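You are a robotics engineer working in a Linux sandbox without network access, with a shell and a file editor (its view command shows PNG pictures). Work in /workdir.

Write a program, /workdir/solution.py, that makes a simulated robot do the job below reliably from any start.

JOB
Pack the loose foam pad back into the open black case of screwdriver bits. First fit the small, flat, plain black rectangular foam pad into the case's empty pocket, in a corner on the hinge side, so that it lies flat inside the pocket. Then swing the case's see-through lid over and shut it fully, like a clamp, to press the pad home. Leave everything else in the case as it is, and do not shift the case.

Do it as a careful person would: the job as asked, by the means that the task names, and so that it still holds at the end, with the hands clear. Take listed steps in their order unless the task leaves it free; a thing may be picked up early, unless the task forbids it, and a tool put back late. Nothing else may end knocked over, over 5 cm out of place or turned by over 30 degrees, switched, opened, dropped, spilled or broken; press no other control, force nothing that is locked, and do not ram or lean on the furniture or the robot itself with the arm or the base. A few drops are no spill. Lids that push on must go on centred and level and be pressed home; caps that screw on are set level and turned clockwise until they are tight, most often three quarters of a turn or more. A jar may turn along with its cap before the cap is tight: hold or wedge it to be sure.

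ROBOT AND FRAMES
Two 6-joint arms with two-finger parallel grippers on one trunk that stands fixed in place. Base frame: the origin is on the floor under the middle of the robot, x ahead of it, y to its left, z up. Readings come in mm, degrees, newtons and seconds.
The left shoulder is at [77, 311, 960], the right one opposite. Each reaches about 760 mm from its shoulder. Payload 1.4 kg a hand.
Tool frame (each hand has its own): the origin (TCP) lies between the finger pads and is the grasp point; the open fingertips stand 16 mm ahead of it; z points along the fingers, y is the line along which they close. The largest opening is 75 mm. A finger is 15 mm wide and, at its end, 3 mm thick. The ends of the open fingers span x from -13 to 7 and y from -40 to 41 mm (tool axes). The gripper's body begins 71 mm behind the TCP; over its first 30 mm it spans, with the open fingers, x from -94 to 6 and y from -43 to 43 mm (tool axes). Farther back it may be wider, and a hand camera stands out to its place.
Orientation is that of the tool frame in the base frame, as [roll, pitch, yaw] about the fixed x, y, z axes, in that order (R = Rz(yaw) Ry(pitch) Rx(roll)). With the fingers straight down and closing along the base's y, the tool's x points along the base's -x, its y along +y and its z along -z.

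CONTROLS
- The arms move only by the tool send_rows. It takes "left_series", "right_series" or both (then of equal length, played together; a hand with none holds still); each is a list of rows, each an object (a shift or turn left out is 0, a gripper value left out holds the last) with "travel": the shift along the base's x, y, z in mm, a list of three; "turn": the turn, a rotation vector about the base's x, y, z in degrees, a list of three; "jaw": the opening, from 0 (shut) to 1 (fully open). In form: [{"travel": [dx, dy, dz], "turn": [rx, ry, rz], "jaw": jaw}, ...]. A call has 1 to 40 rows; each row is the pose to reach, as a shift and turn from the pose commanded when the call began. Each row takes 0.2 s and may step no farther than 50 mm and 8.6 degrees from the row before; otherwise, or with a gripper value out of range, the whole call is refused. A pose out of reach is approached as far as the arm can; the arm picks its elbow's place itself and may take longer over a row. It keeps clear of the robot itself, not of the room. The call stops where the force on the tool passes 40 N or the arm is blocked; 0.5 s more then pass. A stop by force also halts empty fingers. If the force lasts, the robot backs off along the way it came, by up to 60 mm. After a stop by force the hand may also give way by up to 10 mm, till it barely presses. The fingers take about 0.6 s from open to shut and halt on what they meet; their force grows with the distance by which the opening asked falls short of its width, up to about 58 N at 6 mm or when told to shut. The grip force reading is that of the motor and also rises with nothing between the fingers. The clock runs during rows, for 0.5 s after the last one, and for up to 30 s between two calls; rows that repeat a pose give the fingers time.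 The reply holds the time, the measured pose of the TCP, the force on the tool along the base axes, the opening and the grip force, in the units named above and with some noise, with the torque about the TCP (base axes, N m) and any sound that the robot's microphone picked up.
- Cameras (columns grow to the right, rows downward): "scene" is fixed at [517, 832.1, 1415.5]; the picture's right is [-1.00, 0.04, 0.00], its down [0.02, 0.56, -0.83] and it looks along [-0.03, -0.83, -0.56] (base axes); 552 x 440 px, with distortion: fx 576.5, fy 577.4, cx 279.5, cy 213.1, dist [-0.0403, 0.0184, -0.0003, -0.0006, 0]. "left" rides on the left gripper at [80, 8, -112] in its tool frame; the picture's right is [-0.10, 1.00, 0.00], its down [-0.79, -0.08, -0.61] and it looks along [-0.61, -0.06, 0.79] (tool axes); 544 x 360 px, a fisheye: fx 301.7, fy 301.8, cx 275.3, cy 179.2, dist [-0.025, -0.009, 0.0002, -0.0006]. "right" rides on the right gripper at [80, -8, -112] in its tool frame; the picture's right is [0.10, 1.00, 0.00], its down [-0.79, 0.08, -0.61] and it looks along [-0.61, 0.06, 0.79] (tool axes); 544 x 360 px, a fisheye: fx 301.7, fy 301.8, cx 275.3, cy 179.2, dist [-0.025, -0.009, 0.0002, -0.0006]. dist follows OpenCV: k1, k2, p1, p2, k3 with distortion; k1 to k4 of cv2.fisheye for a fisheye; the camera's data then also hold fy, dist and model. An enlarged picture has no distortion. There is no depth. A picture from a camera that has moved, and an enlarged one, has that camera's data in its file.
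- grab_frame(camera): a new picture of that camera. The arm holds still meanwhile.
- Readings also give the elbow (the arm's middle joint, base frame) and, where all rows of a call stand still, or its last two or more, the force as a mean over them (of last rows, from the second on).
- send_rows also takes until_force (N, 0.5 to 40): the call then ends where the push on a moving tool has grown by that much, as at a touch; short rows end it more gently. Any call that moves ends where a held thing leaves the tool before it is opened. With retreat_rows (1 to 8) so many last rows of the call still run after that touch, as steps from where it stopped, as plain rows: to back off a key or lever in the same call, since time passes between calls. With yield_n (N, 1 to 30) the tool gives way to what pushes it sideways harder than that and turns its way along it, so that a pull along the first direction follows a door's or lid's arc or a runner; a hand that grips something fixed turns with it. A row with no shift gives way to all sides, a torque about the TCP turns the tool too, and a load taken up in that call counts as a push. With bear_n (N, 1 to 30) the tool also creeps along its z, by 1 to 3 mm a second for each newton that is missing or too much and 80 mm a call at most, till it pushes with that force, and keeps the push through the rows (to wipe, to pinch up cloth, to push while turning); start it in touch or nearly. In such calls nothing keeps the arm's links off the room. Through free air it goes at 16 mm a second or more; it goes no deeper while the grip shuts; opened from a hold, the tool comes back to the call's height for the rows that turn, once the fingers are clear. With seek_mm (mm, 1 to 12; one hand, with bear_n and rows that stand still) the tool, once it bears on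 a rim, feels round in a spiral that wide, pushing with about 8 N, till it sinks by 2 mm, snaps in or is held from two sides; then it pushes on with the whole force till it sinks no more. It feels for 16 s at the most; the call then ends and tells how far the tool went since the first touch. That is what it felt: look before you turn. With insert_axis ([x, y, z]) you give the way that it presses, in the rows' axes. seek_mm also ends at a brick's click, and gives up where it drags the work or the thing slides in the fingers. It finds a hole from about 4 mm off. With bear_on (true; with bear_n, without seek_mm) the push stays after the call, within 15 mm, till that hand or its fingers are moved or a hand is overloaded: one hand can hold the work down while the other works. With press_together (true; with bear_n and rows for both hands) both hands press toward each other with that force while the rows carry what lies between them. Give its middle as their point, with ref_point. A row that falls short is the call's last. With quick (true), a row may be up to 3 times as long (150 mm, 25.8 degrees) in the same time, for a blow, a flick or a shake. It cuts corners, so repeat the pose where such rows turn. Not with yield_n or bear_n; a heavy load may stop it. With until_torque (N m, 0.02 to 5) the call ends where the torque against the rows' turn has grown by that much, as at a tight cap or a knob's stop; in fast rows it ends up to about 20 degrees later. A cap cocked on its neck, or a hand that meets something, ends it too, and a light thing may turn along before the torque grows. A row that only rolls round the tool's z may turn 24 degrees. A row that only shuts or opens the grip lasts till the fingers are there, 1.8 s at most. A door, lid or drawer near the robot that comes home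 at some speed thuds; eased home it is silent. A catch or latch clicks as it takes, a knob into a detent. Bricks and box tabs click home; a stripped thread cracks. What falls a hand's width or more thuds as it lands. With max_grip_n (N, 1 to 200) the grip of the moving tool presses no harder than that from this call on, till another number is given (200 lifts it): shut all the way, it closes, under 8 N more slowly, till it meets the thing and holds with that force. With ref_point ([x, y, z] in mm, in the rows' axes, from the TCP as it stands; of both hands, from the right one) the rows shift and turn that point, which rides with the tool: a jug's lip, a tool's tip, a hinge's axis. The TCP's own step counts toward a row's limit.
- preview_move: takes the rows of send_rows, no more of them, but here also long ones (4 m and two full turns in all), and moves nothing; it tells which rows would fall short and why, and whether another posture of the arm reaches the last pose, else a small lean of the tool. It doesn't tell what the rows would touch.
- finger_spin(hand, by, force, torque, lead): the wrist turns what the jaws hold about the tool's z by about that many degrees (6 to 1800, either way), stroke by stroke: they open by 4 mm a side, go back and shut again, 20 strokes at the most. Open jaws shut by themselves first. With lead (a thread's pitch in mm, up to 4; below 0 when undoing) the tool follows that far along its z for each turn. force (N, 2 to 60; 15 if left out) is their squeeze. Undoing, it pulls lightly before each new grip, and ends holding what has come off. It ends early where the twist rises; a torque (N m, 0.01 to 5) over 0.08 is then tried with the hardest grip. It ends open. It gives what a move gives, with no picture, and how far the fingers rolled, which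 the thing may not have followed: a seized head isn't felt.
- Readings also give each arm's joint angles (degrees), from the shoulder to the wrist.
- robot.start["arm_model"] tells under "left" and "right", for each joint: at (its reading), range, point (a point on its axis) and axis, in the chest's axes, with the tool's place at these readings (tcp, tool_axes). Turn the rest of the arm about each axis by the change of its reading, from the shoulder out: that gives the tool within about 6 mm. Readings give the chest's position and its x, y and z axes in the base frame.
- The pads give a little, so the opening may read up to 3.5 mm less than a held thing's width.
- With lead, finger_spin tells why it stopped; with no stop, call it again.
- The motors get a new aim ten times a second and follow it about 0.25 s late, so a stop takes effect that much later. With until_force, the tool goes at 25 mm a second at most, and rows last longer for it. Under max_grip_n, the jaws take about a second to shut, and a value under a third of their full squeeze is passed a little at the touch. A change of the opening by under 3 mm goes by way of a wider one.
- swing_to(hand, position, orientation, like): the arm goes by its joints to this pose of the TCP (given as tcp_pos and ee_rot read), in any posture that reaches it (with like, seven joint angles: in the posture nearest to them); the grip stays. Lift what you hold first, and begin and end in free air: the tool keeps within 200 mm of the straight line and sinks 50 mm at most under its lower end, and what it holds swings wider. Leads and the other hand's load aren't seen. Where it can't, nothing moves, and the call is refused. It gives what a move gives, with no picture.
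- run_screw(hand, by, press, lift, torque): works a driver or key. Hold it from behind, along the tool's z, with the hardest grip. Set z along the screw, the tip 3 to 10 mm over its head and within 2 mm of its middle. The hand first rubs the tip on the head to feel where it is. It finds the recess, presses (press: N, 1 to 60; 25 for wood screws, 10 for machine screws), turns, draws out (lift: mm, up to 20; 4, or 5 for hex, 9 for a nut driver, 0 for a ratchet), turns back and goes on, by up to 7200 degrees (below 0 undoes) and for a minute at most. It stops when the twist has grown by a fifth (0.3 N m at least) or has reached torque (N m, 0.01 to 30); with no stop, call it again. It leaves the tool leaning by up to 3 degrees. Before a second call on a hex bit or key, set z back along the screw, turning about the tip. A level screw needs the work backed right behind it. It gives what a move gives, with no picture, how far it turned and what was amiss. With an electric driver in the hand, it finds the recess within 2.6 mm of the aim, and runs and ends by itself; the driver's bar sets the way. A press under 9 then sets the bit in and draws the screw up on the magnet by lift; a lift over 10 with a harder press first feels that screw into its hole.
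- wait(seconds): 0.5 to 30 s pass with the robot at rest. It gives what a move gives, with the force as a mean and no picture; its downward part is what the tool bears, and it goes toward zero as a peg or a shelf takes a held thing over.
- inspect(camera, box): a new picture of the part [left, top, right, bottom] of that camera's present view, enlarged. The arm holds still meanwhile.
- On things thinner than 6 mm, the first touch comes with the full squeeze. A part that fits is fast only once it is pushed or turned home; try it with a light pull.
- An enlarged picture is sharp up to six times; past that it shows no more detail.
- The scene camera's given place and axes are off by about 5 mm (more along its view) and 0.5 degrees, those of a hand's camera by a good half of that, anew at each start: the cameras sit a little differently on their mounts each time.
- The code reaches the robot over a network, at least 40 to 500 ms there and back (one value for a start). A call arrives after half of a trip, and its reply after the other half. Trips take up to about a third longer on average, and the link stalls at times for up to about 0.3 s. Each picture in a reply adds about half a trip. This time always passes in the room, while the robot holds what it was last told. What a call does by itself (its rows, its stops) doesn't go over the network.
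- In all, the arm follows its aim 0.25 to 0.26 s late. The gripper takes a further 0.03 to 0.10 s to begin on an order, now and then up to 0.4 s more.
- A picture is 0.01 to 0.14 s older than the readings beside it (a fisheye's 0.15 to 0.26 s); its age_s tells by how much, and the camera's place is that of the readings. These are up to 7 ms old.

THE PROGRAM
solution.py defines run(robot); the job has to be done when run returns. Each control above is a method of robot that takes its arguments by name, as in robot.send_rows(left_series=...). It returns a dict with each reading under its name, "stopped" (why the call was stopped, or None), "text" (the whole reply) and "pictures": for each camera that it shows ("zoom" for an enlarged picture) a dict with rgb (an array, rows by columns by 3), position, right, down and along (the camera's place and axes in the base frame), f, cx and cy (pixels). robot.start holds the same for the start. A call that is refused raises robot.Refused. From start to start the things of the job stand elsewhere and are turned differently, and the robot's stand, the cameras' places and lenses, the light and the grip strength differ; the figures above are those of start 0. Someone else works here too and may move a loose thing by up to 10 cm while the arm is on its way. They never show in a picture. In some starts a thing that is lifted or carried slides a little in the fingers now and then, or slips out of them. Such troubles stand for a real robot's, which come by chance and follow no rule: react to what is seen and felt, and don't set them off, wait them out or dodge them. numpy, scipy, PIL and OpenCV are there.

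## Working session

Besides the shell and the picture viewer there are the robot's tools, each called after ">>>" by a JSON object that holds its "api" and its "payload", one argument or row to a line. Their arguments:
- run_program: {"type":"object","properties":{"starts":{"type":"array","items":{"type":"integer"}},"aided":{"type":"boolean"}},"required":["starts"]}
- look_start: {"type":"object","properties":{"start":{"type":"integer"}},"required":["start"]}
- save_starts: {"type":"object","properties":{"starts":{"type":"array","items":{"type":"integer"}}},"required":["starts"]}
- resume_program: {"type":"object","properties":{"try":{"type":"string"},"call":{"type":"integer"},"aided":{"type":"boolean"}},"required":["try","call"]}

Start 0 reads:
t: 0.0
left_tcp_pos: [340.0, 513.8, 944.6]
left_ee_rot: [179.2, 0.3, -179.9]
left_contact_force: [1.0, 0.2, -0.4]
left_moment: [-0.01, 0.02, 0.04]
left_finger_gap: 75.1
left_finger_force: 0.0
left_joint angles: [-33.2, 25.4, 0.0, 81.3, 72.6, 90.6, -33.1]
left_elbow: [172.1, 371.5, 1195.7]
right_tcp_pos: [298.5, -149.0, 982.9]
right_ee_rot: [179.6, 0.0, 179.9]
right_contact_force: [-0.3, -0.3, -0.6]
right_moment: [0.0, 0.02, 0.01]
right_finger_gap: 75.0
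right_finger_force: 0.1
right_joint angles: [27.9, 10.4, 0.0, 92.6, 76.9, 89.7, 28.0]
right_elbow: [120.8, -267.2, 1218.1]
chest position: [-0.1, 0.1, 959.9]
chest axes: [[1.0, -0.0002, 0.0], [0.0002, 1.0, 0.0], [0.0, 0.0, 1.0]]
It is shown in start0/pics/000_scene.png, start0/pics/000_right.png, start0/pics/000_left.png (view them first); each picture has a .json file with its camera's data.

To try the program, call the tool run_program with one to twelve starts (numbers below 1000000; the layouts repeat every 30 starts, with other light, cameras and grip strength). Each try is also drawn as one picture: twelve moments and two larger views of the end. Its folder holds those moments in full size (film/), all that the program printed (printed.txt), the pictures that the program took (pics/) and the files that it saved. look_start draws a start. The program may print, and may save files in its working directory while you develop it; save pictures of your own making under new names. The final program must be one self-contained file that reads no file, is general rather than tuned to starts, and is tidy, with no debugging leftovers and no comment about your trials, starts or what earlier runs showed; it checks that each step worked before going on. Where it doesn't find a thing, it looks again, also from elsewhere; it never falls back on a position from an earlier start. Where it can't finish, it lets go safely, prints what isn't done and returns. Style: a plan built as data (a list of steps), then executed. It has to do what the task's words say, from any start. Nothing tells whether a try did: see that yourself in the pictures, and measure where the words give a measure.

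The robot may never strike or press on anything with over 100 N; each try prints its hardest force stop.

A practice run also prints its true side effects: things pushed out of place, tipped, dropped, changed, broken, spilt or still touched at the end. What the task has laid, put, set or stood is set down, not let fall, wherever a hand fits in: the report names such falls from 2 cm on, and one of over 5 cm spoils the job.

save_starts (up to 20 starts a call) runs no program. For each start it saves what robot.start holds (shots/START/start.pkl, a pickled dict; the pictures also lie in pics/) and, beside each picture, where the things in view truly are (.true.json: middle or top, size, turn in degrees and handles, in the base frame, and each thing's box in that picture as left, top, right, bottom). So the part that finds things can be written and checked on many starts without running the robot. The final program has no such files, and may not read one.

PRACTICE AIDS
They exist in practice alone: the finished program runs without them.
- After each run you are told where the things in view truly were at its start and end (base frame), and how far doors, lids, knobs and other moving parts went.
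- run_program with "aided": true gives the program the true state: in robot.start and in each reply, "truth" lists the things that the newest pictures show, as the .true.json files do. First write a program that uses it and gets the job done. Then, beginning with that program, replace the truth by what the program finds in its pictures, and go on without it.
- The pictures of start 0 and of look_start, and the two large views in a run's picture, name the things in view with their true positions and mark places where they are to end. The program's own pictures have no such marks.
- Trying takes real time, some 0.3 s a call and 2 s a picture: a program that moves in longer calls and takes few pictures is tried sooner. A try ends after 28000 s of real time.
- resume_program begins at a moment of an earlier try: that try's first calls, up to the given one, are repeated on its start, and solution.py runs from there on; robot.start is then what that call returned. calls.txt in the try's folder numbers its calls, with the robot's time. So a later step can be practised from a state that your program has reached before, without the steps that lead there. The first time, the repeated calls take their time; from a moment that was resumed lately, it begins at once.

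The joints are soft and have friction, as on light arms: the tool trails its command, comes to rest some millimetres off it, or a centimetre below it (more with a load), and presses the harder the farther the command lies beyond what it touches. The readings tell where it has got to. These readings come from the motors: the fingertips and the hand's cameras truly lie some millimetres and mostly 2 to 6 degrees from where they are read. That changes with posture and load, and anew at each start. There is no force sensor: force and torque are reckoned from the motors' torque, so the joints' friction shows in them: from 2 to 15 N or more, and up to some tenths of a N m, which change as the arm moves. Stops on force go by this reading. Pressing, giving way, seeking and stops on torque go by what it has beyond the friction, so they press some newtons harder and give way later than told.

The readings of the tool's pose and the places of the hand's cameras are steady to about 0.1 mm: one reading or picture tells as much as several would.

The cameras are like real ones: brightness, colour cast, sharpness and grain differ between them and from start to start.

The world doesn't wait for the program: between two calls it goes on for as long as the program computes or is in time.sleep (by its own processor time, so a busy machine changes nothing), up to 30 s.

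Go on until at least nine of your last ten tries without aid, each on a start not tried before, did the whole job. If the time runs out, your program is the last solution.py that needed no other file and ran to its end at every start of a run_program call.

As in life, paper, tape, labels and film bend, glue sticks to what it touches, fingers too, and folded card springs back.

```bash
cd /workdir; ls -laR . | head -50; cat start0/pics/*.json; nproc; python3 -V; pip list 2>/dev/null
```

```text
.:
total 16
drwxr-xr-x  4 agent agent 4096 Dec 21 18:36 .
drwxr-xr-x 22 root  root  4096 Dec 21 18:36 ..
drwxr-xr-x  2 agent agent 4096 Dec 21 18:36 pics
drwxr-xr-x  3 agent agent 4096 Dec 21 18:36 start0

./pics:
total 8
drwxr-xr-x 2 agent agent 4096 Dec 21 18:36 .
drwxr-xr-x 4 agent agent 4096 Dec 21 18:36 ..

./start0:
total 12
drwxr-xr-x 3 agent agent 4096 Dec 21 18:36 .
drwxr-xr-x 4 agent agent 4096 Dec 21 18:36 ..
drwxr-xr-x 2 agent agent 4096 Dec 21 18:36 pics

./start0/pics:
total 824
drwxr-xr-x 2 agent agent   4096 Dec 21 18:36 .
drwxr-xr-x 3 agent agent   4096 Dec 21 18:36 ..
-rw-r--r-- 1 agent agent    272 Jan  1  1970 000_left.json
-rw-r--r-- 1 agent agent 240356 Jan  1  1970 000_left.png
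-rw-r--r-- 1 agent agent    270 Jan  1  1970 000_right.json
-rw-r--r-- 1 agent agent 260670 Jan  1  1970 000_right.png
-rw-r--r-- 1 agent agent    276 Jan  1  1970 000_scene.json
-rw-r--r-- 1 agent agent 316769 Jan  1  1970 000_scene.png
{"position": [259.1, 520.7, 1055.6], "right": [0.0947, 0.9954, 0.0131], "down": [0.7844, -0.0828, 0.6146], "along": [0.6129, -0.048, -0.7887], "f": 301.7, "cx": 275.3, "cy": 179.2, "fy": 301.8, "dist": [-0.025, -0.009, 0.0002, -0.0006], "model": "fisheye", "age_s": 0.188}{"position": [218.7, -157.5, 1093.9], "right": [-0.097, 0.9952, 0.0045], "down": [0.7875, 0.074, 0.6119], "along": [0.6086, 0.0629, -0.7909], "f": 301.7, "cx": 275.3, "cy": 179.2, "fy": 301.8, "dist": [-0.025, -0.009, 0.0002, -0.0006], "model": "fisheye", "age_s": 0.23}{"position": [517.0, 832.1, 1415.5], "right": [-0.9993, 0.0371, 0.0], "down": [0.0207, 0.5583, -0.8294], "along": [-0.0307, -0.8288, -0.5587], "f": 576.5, "cx": 279.5, "cy": 213.1, "fy": 577.4, "dist": [-0.0403, 0.0184, -0.0003, -0.0006, 0], "model": "radial", "age_s": 0.109}2
Python 3.13.15
```

View /workdir/start0/pics/000_scene.png

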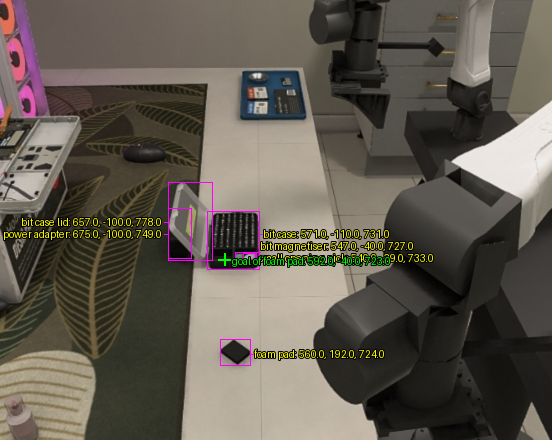

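View /workdir/start0/pics/000_right.png

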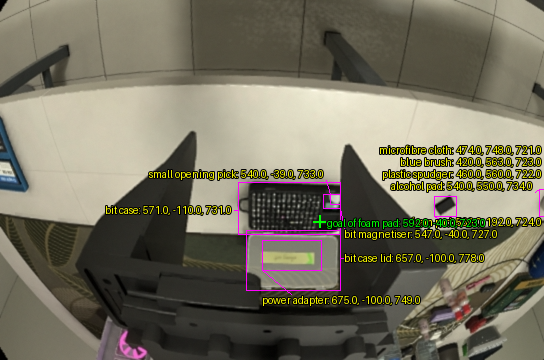

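View /workdir/start0/pics/000_left.png

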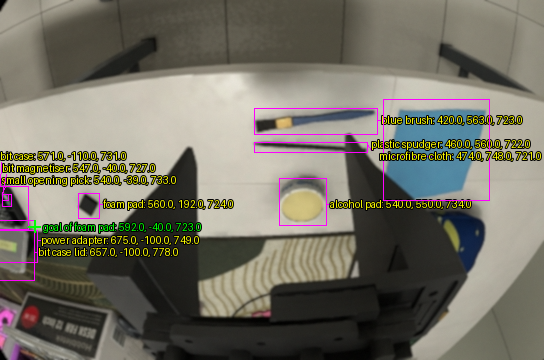

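>>> {"api": "save_starts", "payload": {
  "starts": [0,1,2,3,4,5,6,7,8,9,10,11,12,13,14,15,16,17,18,19]
}}

```text
shots/0: start.pkl, pics/000_scene.true.json, pics/000_right.true.json, pics/000_left.true.json
shots/1: start.pkl, pics/000_scene.true.json, pics/000_right.true.json, pics/000_left.true.json
shots/2: start.pkl, pics/000_scene.true.json, pics/000_right.true.json, pics/000_left.true.json
shots/3: start.pkl, pics/000_scene.true.json, pics/000_right.true.json, pics/000_left.true.json
shots/4: start.pkl, pics/000_scene.true.json, pics/000_right.true.json, pics/000_left.true.json
shots/5: start.pkl, pics/000_scene.true.json, pics/000_right.true.json, pics/000_left.true.json
shots/6: start.pkl, pics/000_scene.true.json, pics/000_right.true.json, pics/000_left.true.json
shots/7: start.pkl, pics/000_scene.true.json, pics/000_right.true.json, pics/000_left.true.json
shots/8: start.pkl, pics/000_scene.true.json, pics/000_right.true.json, pics/000_left.true.json
shots/9: start.pkl, pics/000_scene.true.json, pics/000_right.true.json, pics/000_left.true.json
shots/10: start.pkl, pics/000_scene.true.json, pics/000_right.true.json, pics/000_left.true.json
shots/11: start.pkl, pics/000_scene.true.json, pics/000_right.true.json, pics/000_left.true.json
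shots/12: start.pkl, pics/000_scene.true.json, pics/000_right.true.json, pics/000_left.true.json
shots/13: start.pkl, pics/000_scene.true.json, pics/000_right.true.json, pics/000_left.true.json
shots/14: start.pkl, pics/000_scene.true.json, pics/000_right.true.json, pics/000_left.true.json
shots/15: start.pkl, pics/000_scene.true.json, pics/000_right.true.json, pics/000_left.true.json
shots/16: start.pkl, pics/000_scene.true.json, pics/000_right.true.json, pics/000_left.true.json
shots/17: start.pkl, pics/000_scene.true.json, pics/000_right.true.json, pics/000_left.true.json
shots/18: start.pkl, pics/000_scene.true.json, pics/000_right.true.json, pics/000_left.true.json
shots/19: start.pkl, pics/000_scene.true.json, pics/000_right.true.json, pics/000_left.true.json
```

```bash
cd /workdir; ls -R shots | head -40; cat shots/0/pics/*.true.json | head -150
```

```text
shots:
0
1
10
11
12
13
14
15
16
17
18
19
2
3
4
5
6
7
8
9

shots/0:
pics
start.pkl

shots/0/pics:
000_left.json
000_left.png
000_left.true.json
000_right.json
000_right.png
000_right.true.json
000_scene.json
000_scene.png
000_scene.true.json

shots/1:
pics
start.pkl
{"time_s": 0.0, "things": [{"name": "foam pad", "centre": [560.0, 192.0, 724.0], "size": [31.0, 39.0, 9.0], "yaw": -134.0, "tilt": 0, "foot_top_z": [720.0, 729.0], "box": [78, 193, 99, 218]}, {"name": "bit case pocket", "top": [592.0, -40.0, 723.0], "size": [30.0, 38.0], "yaw": -90.0}, {"name": "bit case lid", "centre": [657.0, -100.0, 778.0], "handles": [[678.0, -100.0, 819.0]], "moves": "turns", "axis": [0.0, 1.0, 0.0], "pivot": [619.0, -100.0, 742.0], "now": 123.8, "shut_open": [0.0, 180.0], "box": [-18, 220, 34, 280]}, {"name": "blue brush", "centre": [420.0, 563.0, 723.0], "size": [149.0, 15.0, 6.0], "yaw": -82.0, "tilt": 0, "foot_top_z": [720.0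, 726.0], "box": [254, 108, 377, 134]}, {"name": "plastic spudger", "centre": [460.0, 560.0, 722.0], "size": [150.0, 6.0, 4.0], "yaw": -94.0, "tilt": 0, "foot_top_z": [720.0, 724.0], "box": [254, 142, 367, 152]}, {"name": "alcohol pad", "centre": [540.0, 550.0, 734.0], "size": [64.0, 64.0, 28.0], "yaw": -90.0, "tilt": 0, "foot_top_z": [720.0, 748.0], "box": [279, 178, 326, 225]}, {"name": "microfibre cloth", "centre": [474.0, 748.0, 721.0], "corners": [[551.0, 679.0, 721.0], [540.0, 826.0, 721.0], [392.0, 818.0, 721.0], [404.0, 671.0, 722.0]], "top_z": 722.0, "box": [383, 99, 489, 200]}, {"name": "small opening pick", "centre": [540.0, -39.0, 733.0], "size": [20.0, 24.0, 2.0], "yaw": -90.0, "tilt": 0, "foot_top_z": [732.0, 734.0], "box": [2, 194, 8, 200]}, {"name": "bit magnetiser", "centre": [547.0, -40.0, 727.0], "size": [31.0, 39.0, 9.0], "yaw": -90.0, "tilt": 0, "foot_top_z": [723.0, 732.0], "box": [2, 194, 11, 206]}, {"name": "bit case", "centre": [571.0, -110.0, 731.0], "size": [179.0, 99.0, 22.0], "yaw": -90.0, "tilt": 0, "foot_top_z": [720.0, 742.0], "box": [-26, 186, 28, 229]}, {"name": "power adapter", "centre": [675.0, -100.0, 749.0], "size": [36.0, 110.0, 50.0], "yaw": 0.0, "tilt": 0, "foot_top_z": [724.0, 774.0], "box": [-2, 230, 37, 262]}]}{"time_s": 0.0, "things": [{"name": "foam pad", "centre": [560.0, 192.0, 724.0], "size": [31.0, 39.0, 9.0], "yaw": -134.0, "tilt": 0, "foot_top_z": [720.0, 729.0], "box": [434, 196, 456, 216]}, {"name": "bit case pocket", "top": [592.0, -40.0, 723.0], "size": [30.0, 38.0], "yaw": -90.0}, {"name": "bit case lid", "centre": [657.0, -100.0, 778.0], "handles": [[678.0, -100.0, 819.0]], "moves": "turns", "axis": [0.0, 1.0, 0.0], "pivot": [619.0, -100.0, 742.0], "now": 123.8, "shut_open": [0.0, 180.0], "box": [246, 230, 340, 290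]}, {"name": "blue brush", "centre": [420.0, 563.0, 723.0], "size": [149.0, 15.0, 6.0], "yaw": -82.0, "tilt": 0, "foot_top_z": [720.0, 726.0], "box": [555, 155, 584, 167]}, {"name": "plastic spudger", "centre": [460.0, 560.0, 722.0], "size": [150.0, 6.0, 4.0], "yaw": -94.0, "tilt": 0, "foot_top_z": [720.0, 724.0], "box": [551, 169, 575, 178]}, {"name": "alcohol pad", "centre": [540.0, 550.0, 734.0], "size": [64.0, 64.0, 28.0], "yaw": -90.0, "tilt": 0, "foot_top_z": [720.0, 748.0], "box": [539, 189, 561, 216]}, {"name": "microfibre cloth", "centre": [474.0, 748.0, 721.0], "corners": [[551.0, 679.0, 721.0], [540.0, 826.0, 721.0], [392.0, 818.0, 721.0], [404.0, 671.0, 722.0]], "top_z": 722.0, "box": [567, 155, 601, 202]}, {"name": "small opening pick", "centre": [540.0, -39.0, 733.0], "size": [20.0, 24.0, 2.0], "yaw": -90.0, "tilt": 0, "foot_top_z": [732.0, 734.0], "box": [330, 194, 340, 204]}, {"name": "bit magnetiser", "centre": [547.0, -40.0, 727.0], "size": [31.0, 39.0, 9.0], "yaw": -90.0, "tilt": 0, "foot_top_z": [723.0, 732.0], "box": [323, 194, 340, 208]}, {"name": "bit case", "centre": [571.0, -110.0, 731.0], "size": [179.0, 99.0, 22.0], "yaw": -90.0, "tilt": 0, "foot_top_z": [720.0, 742.0], "box": [238, 182, 340, 234]}, {"name": "power adapter", "centre": [675.0, -100.0, 749.0], "size": [36.0, 110.0, 50.0], "yaw": 0.0, "tilt": 0, "foot_top_z": [724.0, 774.0], "box": [262, 240, 321, 270]}]}{"time_s": 0.0, "things": [{"name": "foam pad", "centre": [560.0, 192.0, 724.0], "size": [31.0, 39.0, 9.0], "yaw": -134.0, "tilt": 0, "foot_top_z": [720.0, 729.0], "box": [220, 339, 250, 365]}, {"name": "bit case pocket", "top": [592.0, -40.0, 723.0], "size": [30.0, 38.0], "yaw": -90.0}, {"name": "bit case lid", "centre": [657.0, -100.0, 778.0], "handles": [[678.0, -100.0, 819.0]],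 "moves": "turns", "axis": [0.0, 1.0, 0.0], "pivot": [619.0, -100.0, 742.0], "now": 123.8, "shut_open": [0.0, 180.0], "box": [168, 182, 212, 260]}, {"name": "blue brush", "centre": [420.0, 563.0, 723.0], "size": [149.0, 15.0, 6.0], "yaw": -82.0, "tilt": 0, "foot_top_z": [720.0, 726.0]}, {"name": "plastic spudger", "centre": [460.0, 560.0, 722.0], "size": [150.0, 6.0, 4.0], "yaw": -94.0, "tilt": 0, "foot_top_z": [720.0, 724.0]}, {"name": "alcohol pad", "centre": [540.0, 550.0, 734.0], "size": [64.0, 64.0, 28.0], "yaw": -90.0, "tilt": 0, "foot_top_z": [720.0, 748.0]}, {"name": "microfibre cloth", "centre": [474.0, 748.0, 721.0], "corners": [[551.0, 679.0, 721.0], [540.0, 826.0, 721.0], [392.0, 818.0, 721.0], [404.0, 671.0, 722.0]], "top_z": 722.0}, {"name": "small opening pick", "centre": [540.0, -39.0, 733.0], "size": [20.0, 24.0, 2.0], "yaw": -90.0, "tilt": 0, "foot_top_z": [732.0, 734.0], "box": [243, 253, 255, 259]}, {"name": "bit magnetiser", "centre": [547.0, -40.0, 727.0], "size": [31.0, 39.0, 9.0], "yaw": -90.0, "tilt": 0, "foot_top_z": [723.0, 732.0], "box": [235, 252, 256, 259]}, {"name": "bit case", "centre": [571.0, -110.0, 731.0], "size": [179.0, 99.0, 22.0], "yaw": -90.0, "tilt": 0, "foot_top_z": [720.0, 742.0], "box": [207, 211, 259, 269]}, {"name": "power adapter", "centre": [675.0, -100.0, 749.0], "size": [36.0, 110.0, 50.0], "yaw": 0.0, "tilt": 0, "foot_top_z": [724.0, 774.0], "box": [168, 208, 191, 258]}]}
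```

>>> {"api": "save_starts", "payload": {
  "starts": [20,21,22,23,24,25,26,27,28,29]
}}

```text
shots/20: start.pkl, pics/000_scene.true.json, pics/000_right.true.json, pics/000_left.true.json
shots/21: start.pkl, pics/000_scene.true.json, pics/000_right.true.json, pics/000_left.true.json
shots/22: start.pkl, pics/000_scene.true.json, pics/000_right.true.json, pics/000_left.true.json
shots/23: start.pkl, pics/000_scene.true.json, pics/000_right.true.json, pics/000_left.true.json
shots/24: start.pkl, pics/000_scene.true.json, pics/000_right.true.json, pics/000_left.true.json
shots/25: start.pkl, pics/000_scene.true.json, pics/000_right.true.json, pics/000_left.true.json
shots/26: start.pkl, pics/000_scene.true.json, pics/000_right.true.json, pics/000_left.true.json
shots/27: start.pkl, pics/000_scene.true.json, pics/000_right.true.json, pics/000_left.true.json
shots/28: start.pkl, pics/000_scene.true.json, pics/000_right.true.json, pics/000_left.true.json
shots/29: start.pkl, pics/000_scene.true.json, pics/000_right.true.json, pics/000_left.true.json
```

```bash
cd /workdir; cat > t1.py <<'E'
import pickle, json, numpy as np
s=pickle.load(open('shots/0/start.pkl','rb'))
for k,v in s.items():
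    if k=='pictures':
        for c,p in v.items(): print(c,{a:(b.shape if a=='rgb' else b) for a,b in p.items()})
    else: print(k,v)
for i in range(30):
    try: s=pickle.load(open(f'shots/{i}/start.pkl','rb'))
    except: continue
    T={}
    for c in ['scene','left','right']:
        for t in json.load(open(f'shots/{i}/pics/000_{c}.true.json'))['things']: T[t['name']]=t
    p=T['foam pad'];k=T['bit case pocket'];l=T['bit case lid'];c=T['bit case']
    print(i,'pad',p['centre'],p['size'],p['yaw'],'| pocket',k['top'],k['size'],k['yaw'],'| case',c['centre'],c['size'],'| lid',l['pivot'],l['now'],l['handles'], '| L',np.round(s['left_tcp_pos']),'R',np.round(s['right_tcp_pos']))
E
python3 t1.py
```

```text
stopped None
text t: 0.0
left_tcp_pos: [340.0, 513.8, 944.6]
left_ee_rot: [179.2, 0.3, -179.9]
left_contact_force: [1.0, 0.2, -0.4]
left_moment: [-0.01, 0.02, 0.04]
left_finger_gap: 75.1
left_finger_force: 0.0
left_joint angles: [-33.2, 25.4, 0.0, 81.3, 72.6, 90.6, -33.1]
left_elbow: [172.1, 371.5, 1195.7]
right_tcp_pos: [298.5, -149.0, 982.9]
right_ee_rot: [179.6, 0.0, 179.9]
right_contact_force: [-0.3, -0.3, -0.6]
right_moment: [0.0, 0.02, 0.01]
right_finger_gap: 75.0
right_finger_force: 0.1
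right_joint angles: [27.9, 10.4, 0.0, 92.6, 76.9, 89.7, 28.0]
right_elbow: [120.8, -267.2, 1218.1]
chest position: [-0.1, 0.1, 959.9]
chest axes: [[1.0, -0.0002, 0.0], [0.0002, 1.0, 0.0], [0.0, 0.0, 1.0]]
t 0.0
left_tcp_pos [340.0, 513.8, 944.6]
left_ee_rot [179.2, 0.3, -179.9]
left_contact_force [1.0, 0.2, -0.4]
left_moment [-0.01, 0.02, 0.04]
left_finger_gap 75.1
left_finger_force 0.0
left_joint angles [-33.2, 25.4, 0.0, 81.3, 72.6, 90.6, -33.1]
left_elbow [172.1, 371.5, 1195.7]
right_tcp_pos [298.5, -149.0, 982.9]
right_ee_rot [179.6, 0.0, 179.9]
right_contact_force [-0.3, -0.3, -0.6]
right_moment [0.0, 0.02, 0.01]
right_finger_gap 75.0
right_finger_force 0.1
right_joint angles [27.9, 10.4, 0.0, 92.6, 76.9, 89.7, 28.0]
right_elbow [120.8, -267.2, 1218.1]
chest position [-0.1, 0.1, 959.9]
chest axes [[1.0, -0.0002, 0.0], [0.0002, 1.0, 0.0], [0.0, 0.0, 1.0]]
scene {'position': array([ 517. ,  832.1, 1415.5]), 'right': array([-0.9993,  0.0371,  0.    ]), 'down': array([ 0.0207,  0.5583, -0.8294]), 'along': array([-0.0307, -0.8288, -0.5587]), 'f': 576.5, 'cx': 279.5, 'cy': 213.1, 'fy': 577.4, 'dist': array([-0.0403,  0.0184, -0.0003, -0.0006,  0.    ]), 'model': 'radial', 'age_s': 0.109, 'rgb': (440, 552, 3)}
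right {'position': array([ 218.7, -157.5, 1093.9]), 'right': array([-0.097 ,  0.9952,  0.0045]), 'down': array([0.7875, 0.074 , 0.6119]), 'along': array([ 0.6086,  0.0629, -0.7909]), 'f': 301.7, 'cx': 275.3, 'cy': 179.2, 'fy': 301.8, 'dist': array([-0.025 , -0.009 ,  0.0002, -0.0006]), 'model': 'fisheye', 'age_s': 0.23, 'rgb': (360, 544, 3)}
left {'position': array([ 259.1,  520.7, 1055.6]), 'right': array([0.0947, 0.9954, 0.0131]), 'down': array([ 0.7844, -0.0828,  0.6146]), 'along': array([ 0.6129, -0.048 , -0.7887]), 'f': 301.7, 'cx': 275.3, 'cy': 179.2, 'fy': 301.8, 'dist': array([-0.025 , -0.009 ,  0.0002, -0.0006]), 'model': 'fisheye', 'age_s': 0.188, 'rgb': (360, 544, 3)}
arm_model {'left': {'at': [-33.2, 25.44, 0.0, 81.3, 72.59, 90.56, -33.1], 'range': [[-148.0, 173.0], [-88.0, 118.0], [0.0, 0.0], [2.0, 175.0], [-88.0, 88.0], [2.0, 178.0], [-118.0, 118.0]], 'point': [[60.0, 300.0, -40.9], [76.7, 310.9, 0.0], [76.7, 310.9, 0.0], [171.7, 373.0, 238.4], [382.4, 511.0, 225.3], [416.2, 533.1, 151.7], [383.3, 512.0, 116.0]], 'axis': [[0.0, 0.0, -1.0], [-0.5476, 0.8367, 0.0], [0.0, 0.0, 0.0], [-0.5476, 0.8367, 0.0], [-0.5476, 0.8367, 0.0], [0.8367, 0.5476, 0.0117], [-0.0044, -0.0146, 0.9999]], 'slides': [False, False, False, False, False, False, False], 'tcp': [339.9, 513.8, -15.2], 'tool_axes': [[-1.0, -0.0019, -0.0044], [-0.002, 0.9999, 0.0146], [0.0044, 0.0146, -0.9999]]}, 'right': {'at': [27.95, 10.39, 0.0, 92.62, 76.87, 89.65, 28.01], 'range': [[-148.0, 173.0], [-88.0, 118.0], [0.0, 0.0], [2.0, 175.0], [-88.0, 88.0], [2.0, 178.0], [-118.0, 118.0]], 'point': [[60.0, -300.0, -40.9], [77.7, -290.6, 0.0], [77.7, -290.6, 0.0], [119.7, -268.3, 259.7], [342.5, -150.1, 263.0], [377.6, -131.5, 189.1], [342.6, -149.8, 153.7]], 'axis': [[0.0, 0.0, 1.0], [-0.4687, 0.8834, 0.0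], [0.0, 0.0, 0.0], [-0.4687, 0.8834, 0.0], [-0.4687, 0.8834, 0.0], [-0.8834, -0.4687, -0.0022], [-0.0009, 0.0064, -1.0]], 'slides': [False, False, False, False, False, False, False], 'tcp': [298.5, -148.9, 22.7], 'tool_axes': [[-1.0, 0.0011, 0.0009], [0.0011, 1.0, 0.0064], [-0.0009, 0.0064, -1.0]]}}
0 pad [560.0, 192.0, 724.0] [31.0, 39.0, 9.0] -134.0 | pocket [592.0, -40.0, 723.0] [30.0, 38.0] -90.0 | case [571.0, -110.0, 731.0] [179.0, 99.0, 22.0] | lid [619.0, -100.0, 742.0] 123.8 [[678.0, -100.0, 819.0]] | L [340. 514. 945.] R [ 298. -149.  983.]
1 pad [486.0, 39.0, 724.0] [31.0, 39.0, 9.0] 153.0 | pocket [542.0, -40.0, 723.0] [30.0, 38.0] -90.0 | case [521.0, -110.0, 731.0] [179.0, 99.0, 22.0] | lid [569.0, -100.0, 742.0] 123.8 [[628.0, -100.0, 819.0]] | L [349. 490. 944.] R [ 300. -144. 1007.]Traceback (most recent call last):
  File "/workdir/t1.py", line 13, in <module>
    p=T['foam pad'];k=T['bit case pocket'];l=T['bit case lid'];c=T['bit case']
                                                                 ~^^^^^^^^^^^^
KeyError: 'bit case'
```

```bash
cd /workdir; cat > t1.py <<'E'
import pickle, json, numpy as np
for i in range(30):
    s=pickle.load(open(f'shots/{i}/start.pkl','rb'))
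    T={}
    for c in ['scene','left','right']:
        for t in json.load(open(f'shots/{i}/pics/000_{c}.true.json'))['things']: T[t['name']]=t
    print(i, 'L',np.round(s['left_tcp_pos']),'R',np.round(s['right_tcp_pos']), 'cam', s['pictures']['scene']['position'])
    for n,t in T.items():
        if any(w in n for w in ['foam','case','adapter','magnet','pick']): print('    ',n,{k:v for k,v in t.items() if k not in('name','box','tilt','moves','shut_open')})
    print('    others', [n for n in T if not any(w in n for w in ['foam','case','adapter','magnet','pick'])])
E
python3 t1.py | cut -c1-200 | head -120
python3 - <<'E'
from PIL import Image
for cam in ['scene']:
  for k in range(3):
    ims=[Image.open(f'/workdir/shots/{i}/pics/000_{cam}.png') for i in range(k*12,min(30,k*12+12))]
    W,H=552,440
    M=Image.new('RGB',(W*4,H*3))
    for j,im in enumerate(ims): M.paste(im,(j%4*W,j//4*H))
    M.save(f'/workdir/pics/m_{cam}{k}.png')
E
```

```text
0 L [340. 514. 945.] R [ 298. -149.  983.] cam [ 517.   832.1 1415.5]
     foam pad {'centre': [560.0, 192.0, 724.0], 'size': [31.0, 39.0, 9.0], 'yaw': -134.0, 'foot_top_z': [720.0, 729.0]}
     bit case pocket {'top': [592.0, -40.0, 723.0], 'size': [30.0, 38.0], 'yaw': -90.0}
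     bit case lid {'centre': [657.0, -100.0, 778.0], 'handles': [[678.0, -100.0, 819.0]], 'axis': [0.0, 1.0, 0.0], 'pivot': [619.0, -100.0, 742.0], 'now': 123.8}
     small opening pick {'centre': [540.0, -39.0, 733.0], 'size': [20.0, 24.0, 2.0], 'yaw': -90.0, 'foot_top_z': [732.0, 734.0]}
     bit magnetiser {'centre': [547.0, -40.0, 727.0], 'size': [31.0, 39.0, 9.0], 'yaw': -90.0, 'foot_top_z': [723.0, 732.0]}
     bit case {'centre': [571.0, -110.0, 731.0], 'size': [179.0, 99.0, 22.0], 'yaw': -90.0, 'foot_top_z': [720.0, 742.0]}
     power adapter {'centre': [675.0, -100.0, 749.0], 'size': [36.0, 110.0, 50.0], 'yaw': 0.0, 'foot_top_z': [724.0, 774.0]}
    others ['blue brush', 'plastic spudger', 'alcohol pad', 'microfibre cloth']
1 L [349. 490. 944.] R [ 300. -144. 1007.] cam [ 839.6 -229.6 1495.7]
     foam pad {'centre': [486.0, 39.0, 724.0], 'size': [31.0, 39.0, 9.0], 'yaw': 153.0, 'foot_top_z': [720.0, 729.0]}
     bit case pocket {'top': [542.0, -40.0, 723.0], 'size': [30.0, 38.0], 'yaw': -90.0}
     bit case lid {'centre': [607.0, -100.0, 778.0], 'handles': [[628.0, -100.0, 819.0]], 'axis': [0.0, 1.0, 0.0], 'pivot': [569.0, -100.0, 742.0], 'now': 123.8}
     small opening pick {'centre': [490.0, -39.0, 733.0], 'size': [20.0, 24.0, 2.0], 'yaw': -90.0, 'foot_top_z': [732.0, 734.0]}
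     bit magnetiser {'centre': [497.0, -40.0, 727.0], 'size': [31.0, 39.0, 9.0], 'yaw': -90.0, 'foot_top_z': [723.0, 732.0]}
     bit case {'centre': [521.0, -110.0, 731.0], 'size': [179.0, 99.0, 22.0], 'yaw': -90.0, 'foot_top_z': [720.0, 742.0]}
     power adapter {'centre': [625.0, -100.0, 749.0], 'size': [36.0, 110.0, 50.0], 'yaw': 0.0, 'foot_top_z': [724.0, 774.0]}
    others ['blue brush', 'plastic spudger', 'alcohol pad', 'microfibre cloth']
2 L [321.  92. 943.] R [ 368. -140.  941.] cam [ 623.3 -532.2 1328. ]
     foam pad {'centre': [555.0, 242.0, 724.0], 'size': [31.0, 39.0, 9.0], 'yaw': 47.0, 'foot_top_z': [720.0, 729.0]}
     bit case pocket {'top': [542.0, -40.0, 723.0], 'size': [30.0, 38.0], 'yaw': -90.0}
     bit case lid {'centre': [607.0, -100.0, 778.0], 'handles': [[628.0, -100.0, 819.0]], 'axis': [0.0, 1.0, 0.0], 'pivot': [569.0, -100.0, 742.0], 'now': 123.8}
    others ['square bit', 'flat bit', 'hex bit', 'star bit']
3 L [358. 476. 943.] R [ 328. -218.  995.] cam [ 922.6 -286.2 1862.2]
     foam pad {'centre': [485.0, 139.0, 724.0], 'size': [31.0, 39.0, 9.0], 'yaw': 109.0, 'foot_top_z': [720.0, 729.0]}
     bit case pocket {'top': [492.0, -90.0, 723.0], 'size': [30.0, 38.0], 'yaw': -90.0}
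     bit case lid {'centre': [557.0, -150.0, 778.0], 'handles': [[578.0, -150.0, 819.0]], 'axis': [0.0, 1.0, 0.0], 'pivot': [519.0, -150.0, 742.0], 'now': 123.8}
     bit case {'centre': [471.0, -160.0, 731.0], 'size': [179.0, 99.0, 22.0], 'yaw': -90.0, 'foot_top_z': [720.0, 742.0]}
     small opening pick {'centre': [440.0, -89.0, 733.0], 'size': [20.0, 24.0, 2.0], 'yaw': -90.0, 'foot_top_z': [732.0, 734.0]}
     bit magnetiser {'centre': [447.0, -90.0, 727.0], 'size': [31.0, 39.0, 9.0], 'yaw': -90.0, 'foot_top_z': [723.0, 732.0]}
     power adapter {'centre': [575.0, -150.0, 749.0], 'size': [36.0, 110.0, 50.0], 'yaw': 0.0, 'foot_top_z': [724.0, 774.0]}
    others ['plastic spudger', 'blue brush', 'alcohol pad', 'microfibre cloth', 'star pillow']
4 L [ 269.  451. 1002.] R [ 337. -203.  974.] cam [ 858.4 -425.1 1411.8]
     foam pad {'centre': [510.0, 196.0, 724.0], 'size': [31.0, 39.0, 9.0], 'yaw': -148.0, 'foot_top_z': [720.0, 729.0]}
     bit case pocket {'top': [592.0, -40.0, 723.0], 'size': [30.0, 38.0], 'yaw': -90.0}
     bit case lid {'centre': [657.0, -100.0, 778.0], 'handles': [[678.0, -100.0, 819.0]], 'axis': [0.0, 1.0, 0.0], 'pivot': [619.0, -100.0, 742.0], 'now': 123.8}
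     bit case {'centre': [571.0, -110.0, 731.0], 'size': [179.0, 99.0, 22.0], 'yaw': -90.0, 'foot_top_z': [720.0, 742.0]}
     small opening pick {'centre': [540.0, -39.0, 733.0], 'size': [20.0, 24.0, 2.0], 'yaw': -90.0, 'foot_top_z': [732.0, 734.0]}
     bit magnetiser {'centre': [547.0, -40.0, 727.0], 'size': [31.0, 39.0, 9.0], 'yaw': -90.0, 'foot_top_z': [723.0, 732.0]}
    others ['flat bit', 'square bit', 'blue brush', 'plastic spudger', 'hex bit']
5 L [290. 419. 988.] R [ 336. -206.  979.] cam [ 180.7  506.8 1566. ]
     foam pad {'centre': [521.0, -6.0, 724.0], 'size': [31.0, 39.0, 9.0], 'yaw': -123.0, 'foot_top_z': [720.0, 729.0]}
     bit case pocket {'top': [542.0, -90.0, 723.0], 'size': [30.0, 38.0], 'yaw': -90.0}
     bit case lid {'centre': [607.0, -150.0, 778.0], 'handles': [[628.0, -150.0, 819.0]], 'axis': [0.0, 1.0, 0.0], 'pivot': [569.0, -150.0, 742.0], 'now': 123.8}
     bit case {'centre': [521.0, -160.0, 731.0], 'size': [179.0, 99.0, 22.0], 'yaw': -90.0, 'foot_top_z': [720.0, 742.0]}
     small opening pick {'centre': [490.0, -89.0, 733.0], 'size': [20.0, 24.0, 2.0], 'yaw': -90.0, 'foot_top_z': [732.0, 734.0]}
     bit magnetiser {'centre': [497.0, -90.0, 727.0], 'size': [31.0, 39.0, 9.0], 'yaw': -90.0, 'foot_top_z': [723.0, 732.0]}
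     power adapter {'centre': [625.0, -150.0, 749.0], 'size': [36.0, 110.0, 50.0], 'yaw': 0.0, 'foot_top_z': [724.0, 774.0]}
    others ['blue brush', 'plastic spudger', 'alcohol pad', 'microfibre cloth']
6 L [358. 164. 943.] R [ 367. -142.  943.] cam [ 842.1 -280.7 1398.9]
     foam pad {'centre': [514.0, 245.0, 724.0], 'size': [31.0, 39.0, 9.0], 'yaw': 20.0, 'foot_top_z': [720.0, 729.0]}
     bit case pocket {'top': [542.0, 10.0, 723.0], 'size': [30.0, 38.0], 'yaw': -90.0}
     bit case lid {'centre': [607.0, -50.0, 778.0], 'handles': [[628.0, -50.0, 819.0]], 'axis': [0.0, 1.0, 0.0], 'pivot': [569.0, -50.0, 742.0], 'now': 123.8}
    others ['flat bit', 'square bit', 'hex bit']
7 L [322.  85. 943.] R [ 345. -193.  942.] cam [ 878.2  -66.7 1441.2]
     foam pad {'centre': [471.0, 242.0, 724.0], 'size': [31.0, 39.0, 9.0], 'yaw': -127.0, 'foot_top_z': [720.0, 729.0]}
     bit case pocket {'top': [492.0, -40.0, 723.0], 'size': [30.0, 38.0], 'yaw': -90.0}
     bit case lid {'centre': [557.0, -100.0, 778.0], 'handles': [[578.0, -100.0, 819.0]], 'axis': [0.0, 1.0, 0.0], 'pivot': [519.0, -100.0, 742.0], 'now': 123.8}
     bit case {'centre': [471.0, -110.0, 731.0], 'size': [179.0, 99.0, 22.0], 'yaw': -90.0, 'foot_top_z': [720.0, 742.0]}
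     small opening pick {'centre': [440.0, -39.0, 733.0], 'size': [20.0, 24.0, 2.0], 'yaw': -90.0, 'foot_top_z': [732.0, 734.0]}
     bit magnetiser {'centre': [447.0, -40.0, 727.0], 'size': [31.0, 39.0, 9.0], 'yaw': -90.0, 'foot_top_z': [723.0, 732.0]}
     power adapter {'centre': [575.0, -100.0, 749.0], 'size': [36.0, 110.0, 50.0], 'yaw': 0.0, 'foot_top_z': [724.0, 774.0]}
    others []
8 L [ 289.  427. 1007.] R [ 288. -168. 1012.] cam [1111.9  136.1 1368. ]
     foam pad {'centre': [457.0, 83.0, 724.0], 'size': [31.0, 39.0, 9.0], 'yaw': -114.0, 'foot_top_z': [720.0, 729.0]}
     bit case pocket {'top': [542.0, -90.0, 723.0], 'size': [30.0, 38.0], 'yaw': -90.0}
     bit case lid {'centre': [607.0, -150.0, 778.0], 'handles': [[628.0, -150.0, 819.0]], 'axis': [0.0, 1.0, 0.0], 'pivot': [569.0, -150.0, 742.0], 'now': 123.8}
     small opening pick {'centre': [490.0, -89.0, 733.0], 'size': [20.0, 24.0, 2.0], 'yaw': -90.0, 'foot_top_z': [732.0, 734.0]}
     bit magnetiser {'centre': [497.0, -90.0, 727.0], 'size': [31.0, 39.0, 9.0], 'yaw': -90.0, 'foot_top_z': [723.0, 732.0]}
     bit case {'centre': [521.0, -160.0, 731.0], 'size': [179.0, 99.0, 22.0], 'yaw': -90.0, 'foot_top_z': [720.0, 742.0]}
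     power adapter {'centre': [625.0, -150.0, 749.0], 'size': [36.0, 110.0, 50.0], 'yaw': 0.0, 'foot_top_z': [724.0, 774.0]}
    others ['blue brush', 'plastic spudger', 'alcohol pad', 'microfibre cloth']
9 L [357. 478. 944.] R [ 313. -240. 1008.] cam [ 887.4  264.5 1582.3]
     foam pad {'centre': [468.0, 124.0, 724.0], 'size': [31.0, 39.0, 9.0], 'yaw': -86.0, 'foot_top_z': [720.0, 729.0]}
     bit case pocket {'top': [542.0, -90.0, 723.0], 'size': [30.0, 38.0], 'yaw': -90.0}
     bit case lid {'centre': [607.0, -150.0, 778.0], 'handles': [[628.0, -150.0, 819.0]], 'axis': [0.0, 1.0, 0.0], 'pivot': [569.0, -150.0, 742.0], 'now': 123.8}
     bit case {'centre': [521.0, -160.0, 731.0], 'size': [179.0, 99.0, 22.0], 'yaw': -90.0, 'foot_top_z': [720.0, 742.0]}
     small opening pick {'centre': [490.0, -89.0, 733.0], 'size': [20.0, 24.0, 2.0], 'yaw': -90.0, 'foot_top_z': [732.0, 734.0]}
     bit magnetiser {'centre': [497.0, -90.0, 727.0], 'size': [31.0, 39.0, 9.0], 'yaw': -90.0, 'foot_top_z': [723.0, 732.0]}
     power adapter {'centre': [625.0, -150.0, 749.0], 'size': [36.0, 110.0, 50.0], 'yaw': 0.0, 'foot_top_z': [724.0, 774.0]}
    others ['blue brush', 'plastic spudger', 'alcohol pad', 'microfibre cloth', 'star pillow']
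10 L [258. 472. 996.] R [ 258.  -86. 1018.] cam [ 494.8  764.6 1465.7]
     foam pad {'centre': [553.0, 239.0, 724.0], 'size': [31.0, 39.0, 9.0], 'yaw': -6.0, 'foot_top_z': [720.0, 729.0]}
     bit case pocket {'top': [542.0, 10.0, 723.0], 'size': [30.0, 38.0], 'yaw': -90.0}
     bit case lid {'centre': [607.0, -50.0, 778.0], 'handles': [[628.0, -50.0, 819.0]], 'axis': [0.0, 1.0, 0.0], 'pivot': [569.0, -50.0, 742.0], 'now': 123.8}
     small opening pick {'centre': [490.0, 11.0, 733.0], 'size': [20.0, 24.0, 2.0], 'yaw': -90.0, 'foot_top_z': [732.0, 734.0]}
     bit magnetiser {'centre': [497.0, 10.0, 727.0], 'size': [31.0, 39.0, 9.0], 'yaw': -90.0, 'foot_top_z': [723.0, 732.0]}
     bit case {'centre': [521.0, -60.0, 731.0], 'size': [179.0, 99.0, 22.0], 'yaw': -90.0, 'foot_top_z': [720.0, 742.0]}
    others ['blue brush', 'plastic spudger', 'alcohol pad']
11 L [ 271.  449. 1007.] R [ 305. -135.  979.] cam [ 850.5 -297.3 1430.2]
     foam pad {'centre': [459.0, 183.0, 724.0], 'size': [31.0, 39.0, 9.0], 'yaw': -20.0, 'foot_top_z': [720.0, 729.0]}
     bit case pocket {'top': [542.0, -40.0, 723.0], 'size': [30.0, 38.0], 'yaw': -90.0}
     bit case lid {'centre': [607.0, -100.0, 778.0], 'handles': [[628.0, -100.0, 819.0]], 'axis': [0.0, 1.0, 0.0], 'pivot': [569.0, -100.0, 742.0], 'now': 123.8}
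     small opening pick {'centre': [490.0, -39.0, 733.0], 'size': [20.0, 24.0, 2.0], 'yaw': -90.0, 'foot_top_z': [732.0, 734.0]}
     bit magnetiser {'centre': [497.0, -40.0, 727.0], 'size': [31.0, 39.0, 9.0], 'yaw': -90.0, 'foot_top_z': [723.0, 732.0]}
     bit case {'centre': [521.0, -110.0, 731.0], 'size': [179.0, 99.0, 22.0], 'yaw': -90.0, 'foot_top_z': [720.0, 742.0]}
     power adapter {'centre': [625.0, -100.0, 749.0], 'size': [36.0, 110.0, 50.0], 'yaw': 0.0, 'foot_top_z': [724.0, 774.0]}
    others ['blue brush', 'plastic spudger', 'alcohol pad', 'microfibre cloth']
12 L [364. 480. 941.] R [ 280. -181. 1016.] cam [ 686.8  595.2 1569. ]
     foam pad {'centre': [490.0, 101.0, 724.0], 'size': [31.0, 39.0, 9.0], 'yaw': 84.0, 'foot_top_z': [720.0, 729.0]}
     bit case pocket {'top': [542.0, -90.0, 723.0], 'size': [30.0, 38.0], 'yaw': -90.0}
     bit case lid {'centre': [607.0, -150.0, 778.0], 'handles': [[628.0, -150.0, 819.0]], 'axis': [0.0, 1.0, 0.0], 'pivot': [569.0, -150.0, 742.0], 'now': 123.8}
     small opening pick {'centre': [490.0, -89.0, 733.0], 'size': [20.0, 24.0, 2.0], 'yaw': -90.0, 'foot_top_z': [732.0, 734.0]}
     bit magnetiser {'centre': [497.0, -90.0, 727.0], 'size': [31.0, 39.0, 9.0], 'yaw': -90.0, 'foot_top_z': [723.0, 732.0]}
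     bit case {'centre': [521.0, -160.0, 731.0], 'size': [179.0, 99.0, 22.0], 'yaw': -90.0, 'foot_top_z': [720.0, 742.0]}
     power adapter {'centre': [625.0, -150.0, 749.0], 'size': [36.0, 110.0, 50.0], 'yaw': 0.0, 'foot_top_z': [724.0, 774.0]}
    others ['blue brush', 'plastic spudger', 'alcohol pad', 'microfibre cloth', 'star pillow']
13 L [343. 196. 970.] R [ 353. -176.  943.] cam [ 786.9  348.1 1463.6]
     foam pad {'centre': [589.0, 187.0, 724.0], 'size': [31.0, 39.0, 9.0], 'yaw': -49.0, 'foot_top_z': [720.0, 729.0]}
     bit case pocket {'top': [592.0, 10.0, 723.0], 'size': [30.0, 38.0], 'yaw': -90.0}
     bit case lid {'centre': [657.0, -50.0, 778.0], 'handles': [[678.0, -50.0, 819.0]], 'axis': [0.0, 1.0, 0.0], 'pivot': [619.0, -50.0, 742.0], 'now': 123.8}
     bit case {'centre': [571.0, -60.0, 731.0], 'size': [179.0, 99.0, 22.0], 'yaw': -90.0, 'foot_top_z': [720.0, 742.0]}
     small opening pick {'centre': [540.0, 11.0, 733.0], 'size': [20.0, 24.0, 2.0], 'yaw': -90.0, 'foot_top_z': [732.0, 734.0]}
     bit magnetiser {'centre': [547.0, 10.0, 727.0], 'size': [31.0, 39.0, 9.0], 'yaw': -90.0, 'foot_top_z': [723.0, 732.0]}
     power adapter {'centre': [675.0, -50.0, 749.0], 'size': [36.0, 110.0, 50.0], 'yaw': 0.0, 'foot_top_z': [724.0, 774.0]}
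    others []
14 L [344. 502. 944.] R [ 349. -185.  943.] cam [ 554.8  646.7 1527.4]
     foam pad {'centre': [394.0, 152.0, 724.0], 'size': [31.0, 39.0, 9.0], 'yaw': 153.0, 'foot_top_z': [720.0, 729.0]}
     bit case pocket {'top': [492.0, -40.0, 723.0], 'size': [30.0, 38.0], 'yaw': -90.0}
     bit case lid {'centre': [557.0, -100.0, 778.0], 'handles': [[578.0, -100.0, 819.0]], 'axis': [0.0, 1.0, 0.0], 'pivot': [519.0, -100.0, 742.0], 'now': 123.8}Exception ignored on flushing sys.stdout:
BrokenPipeError: [Errno 32] Broken pipe
```

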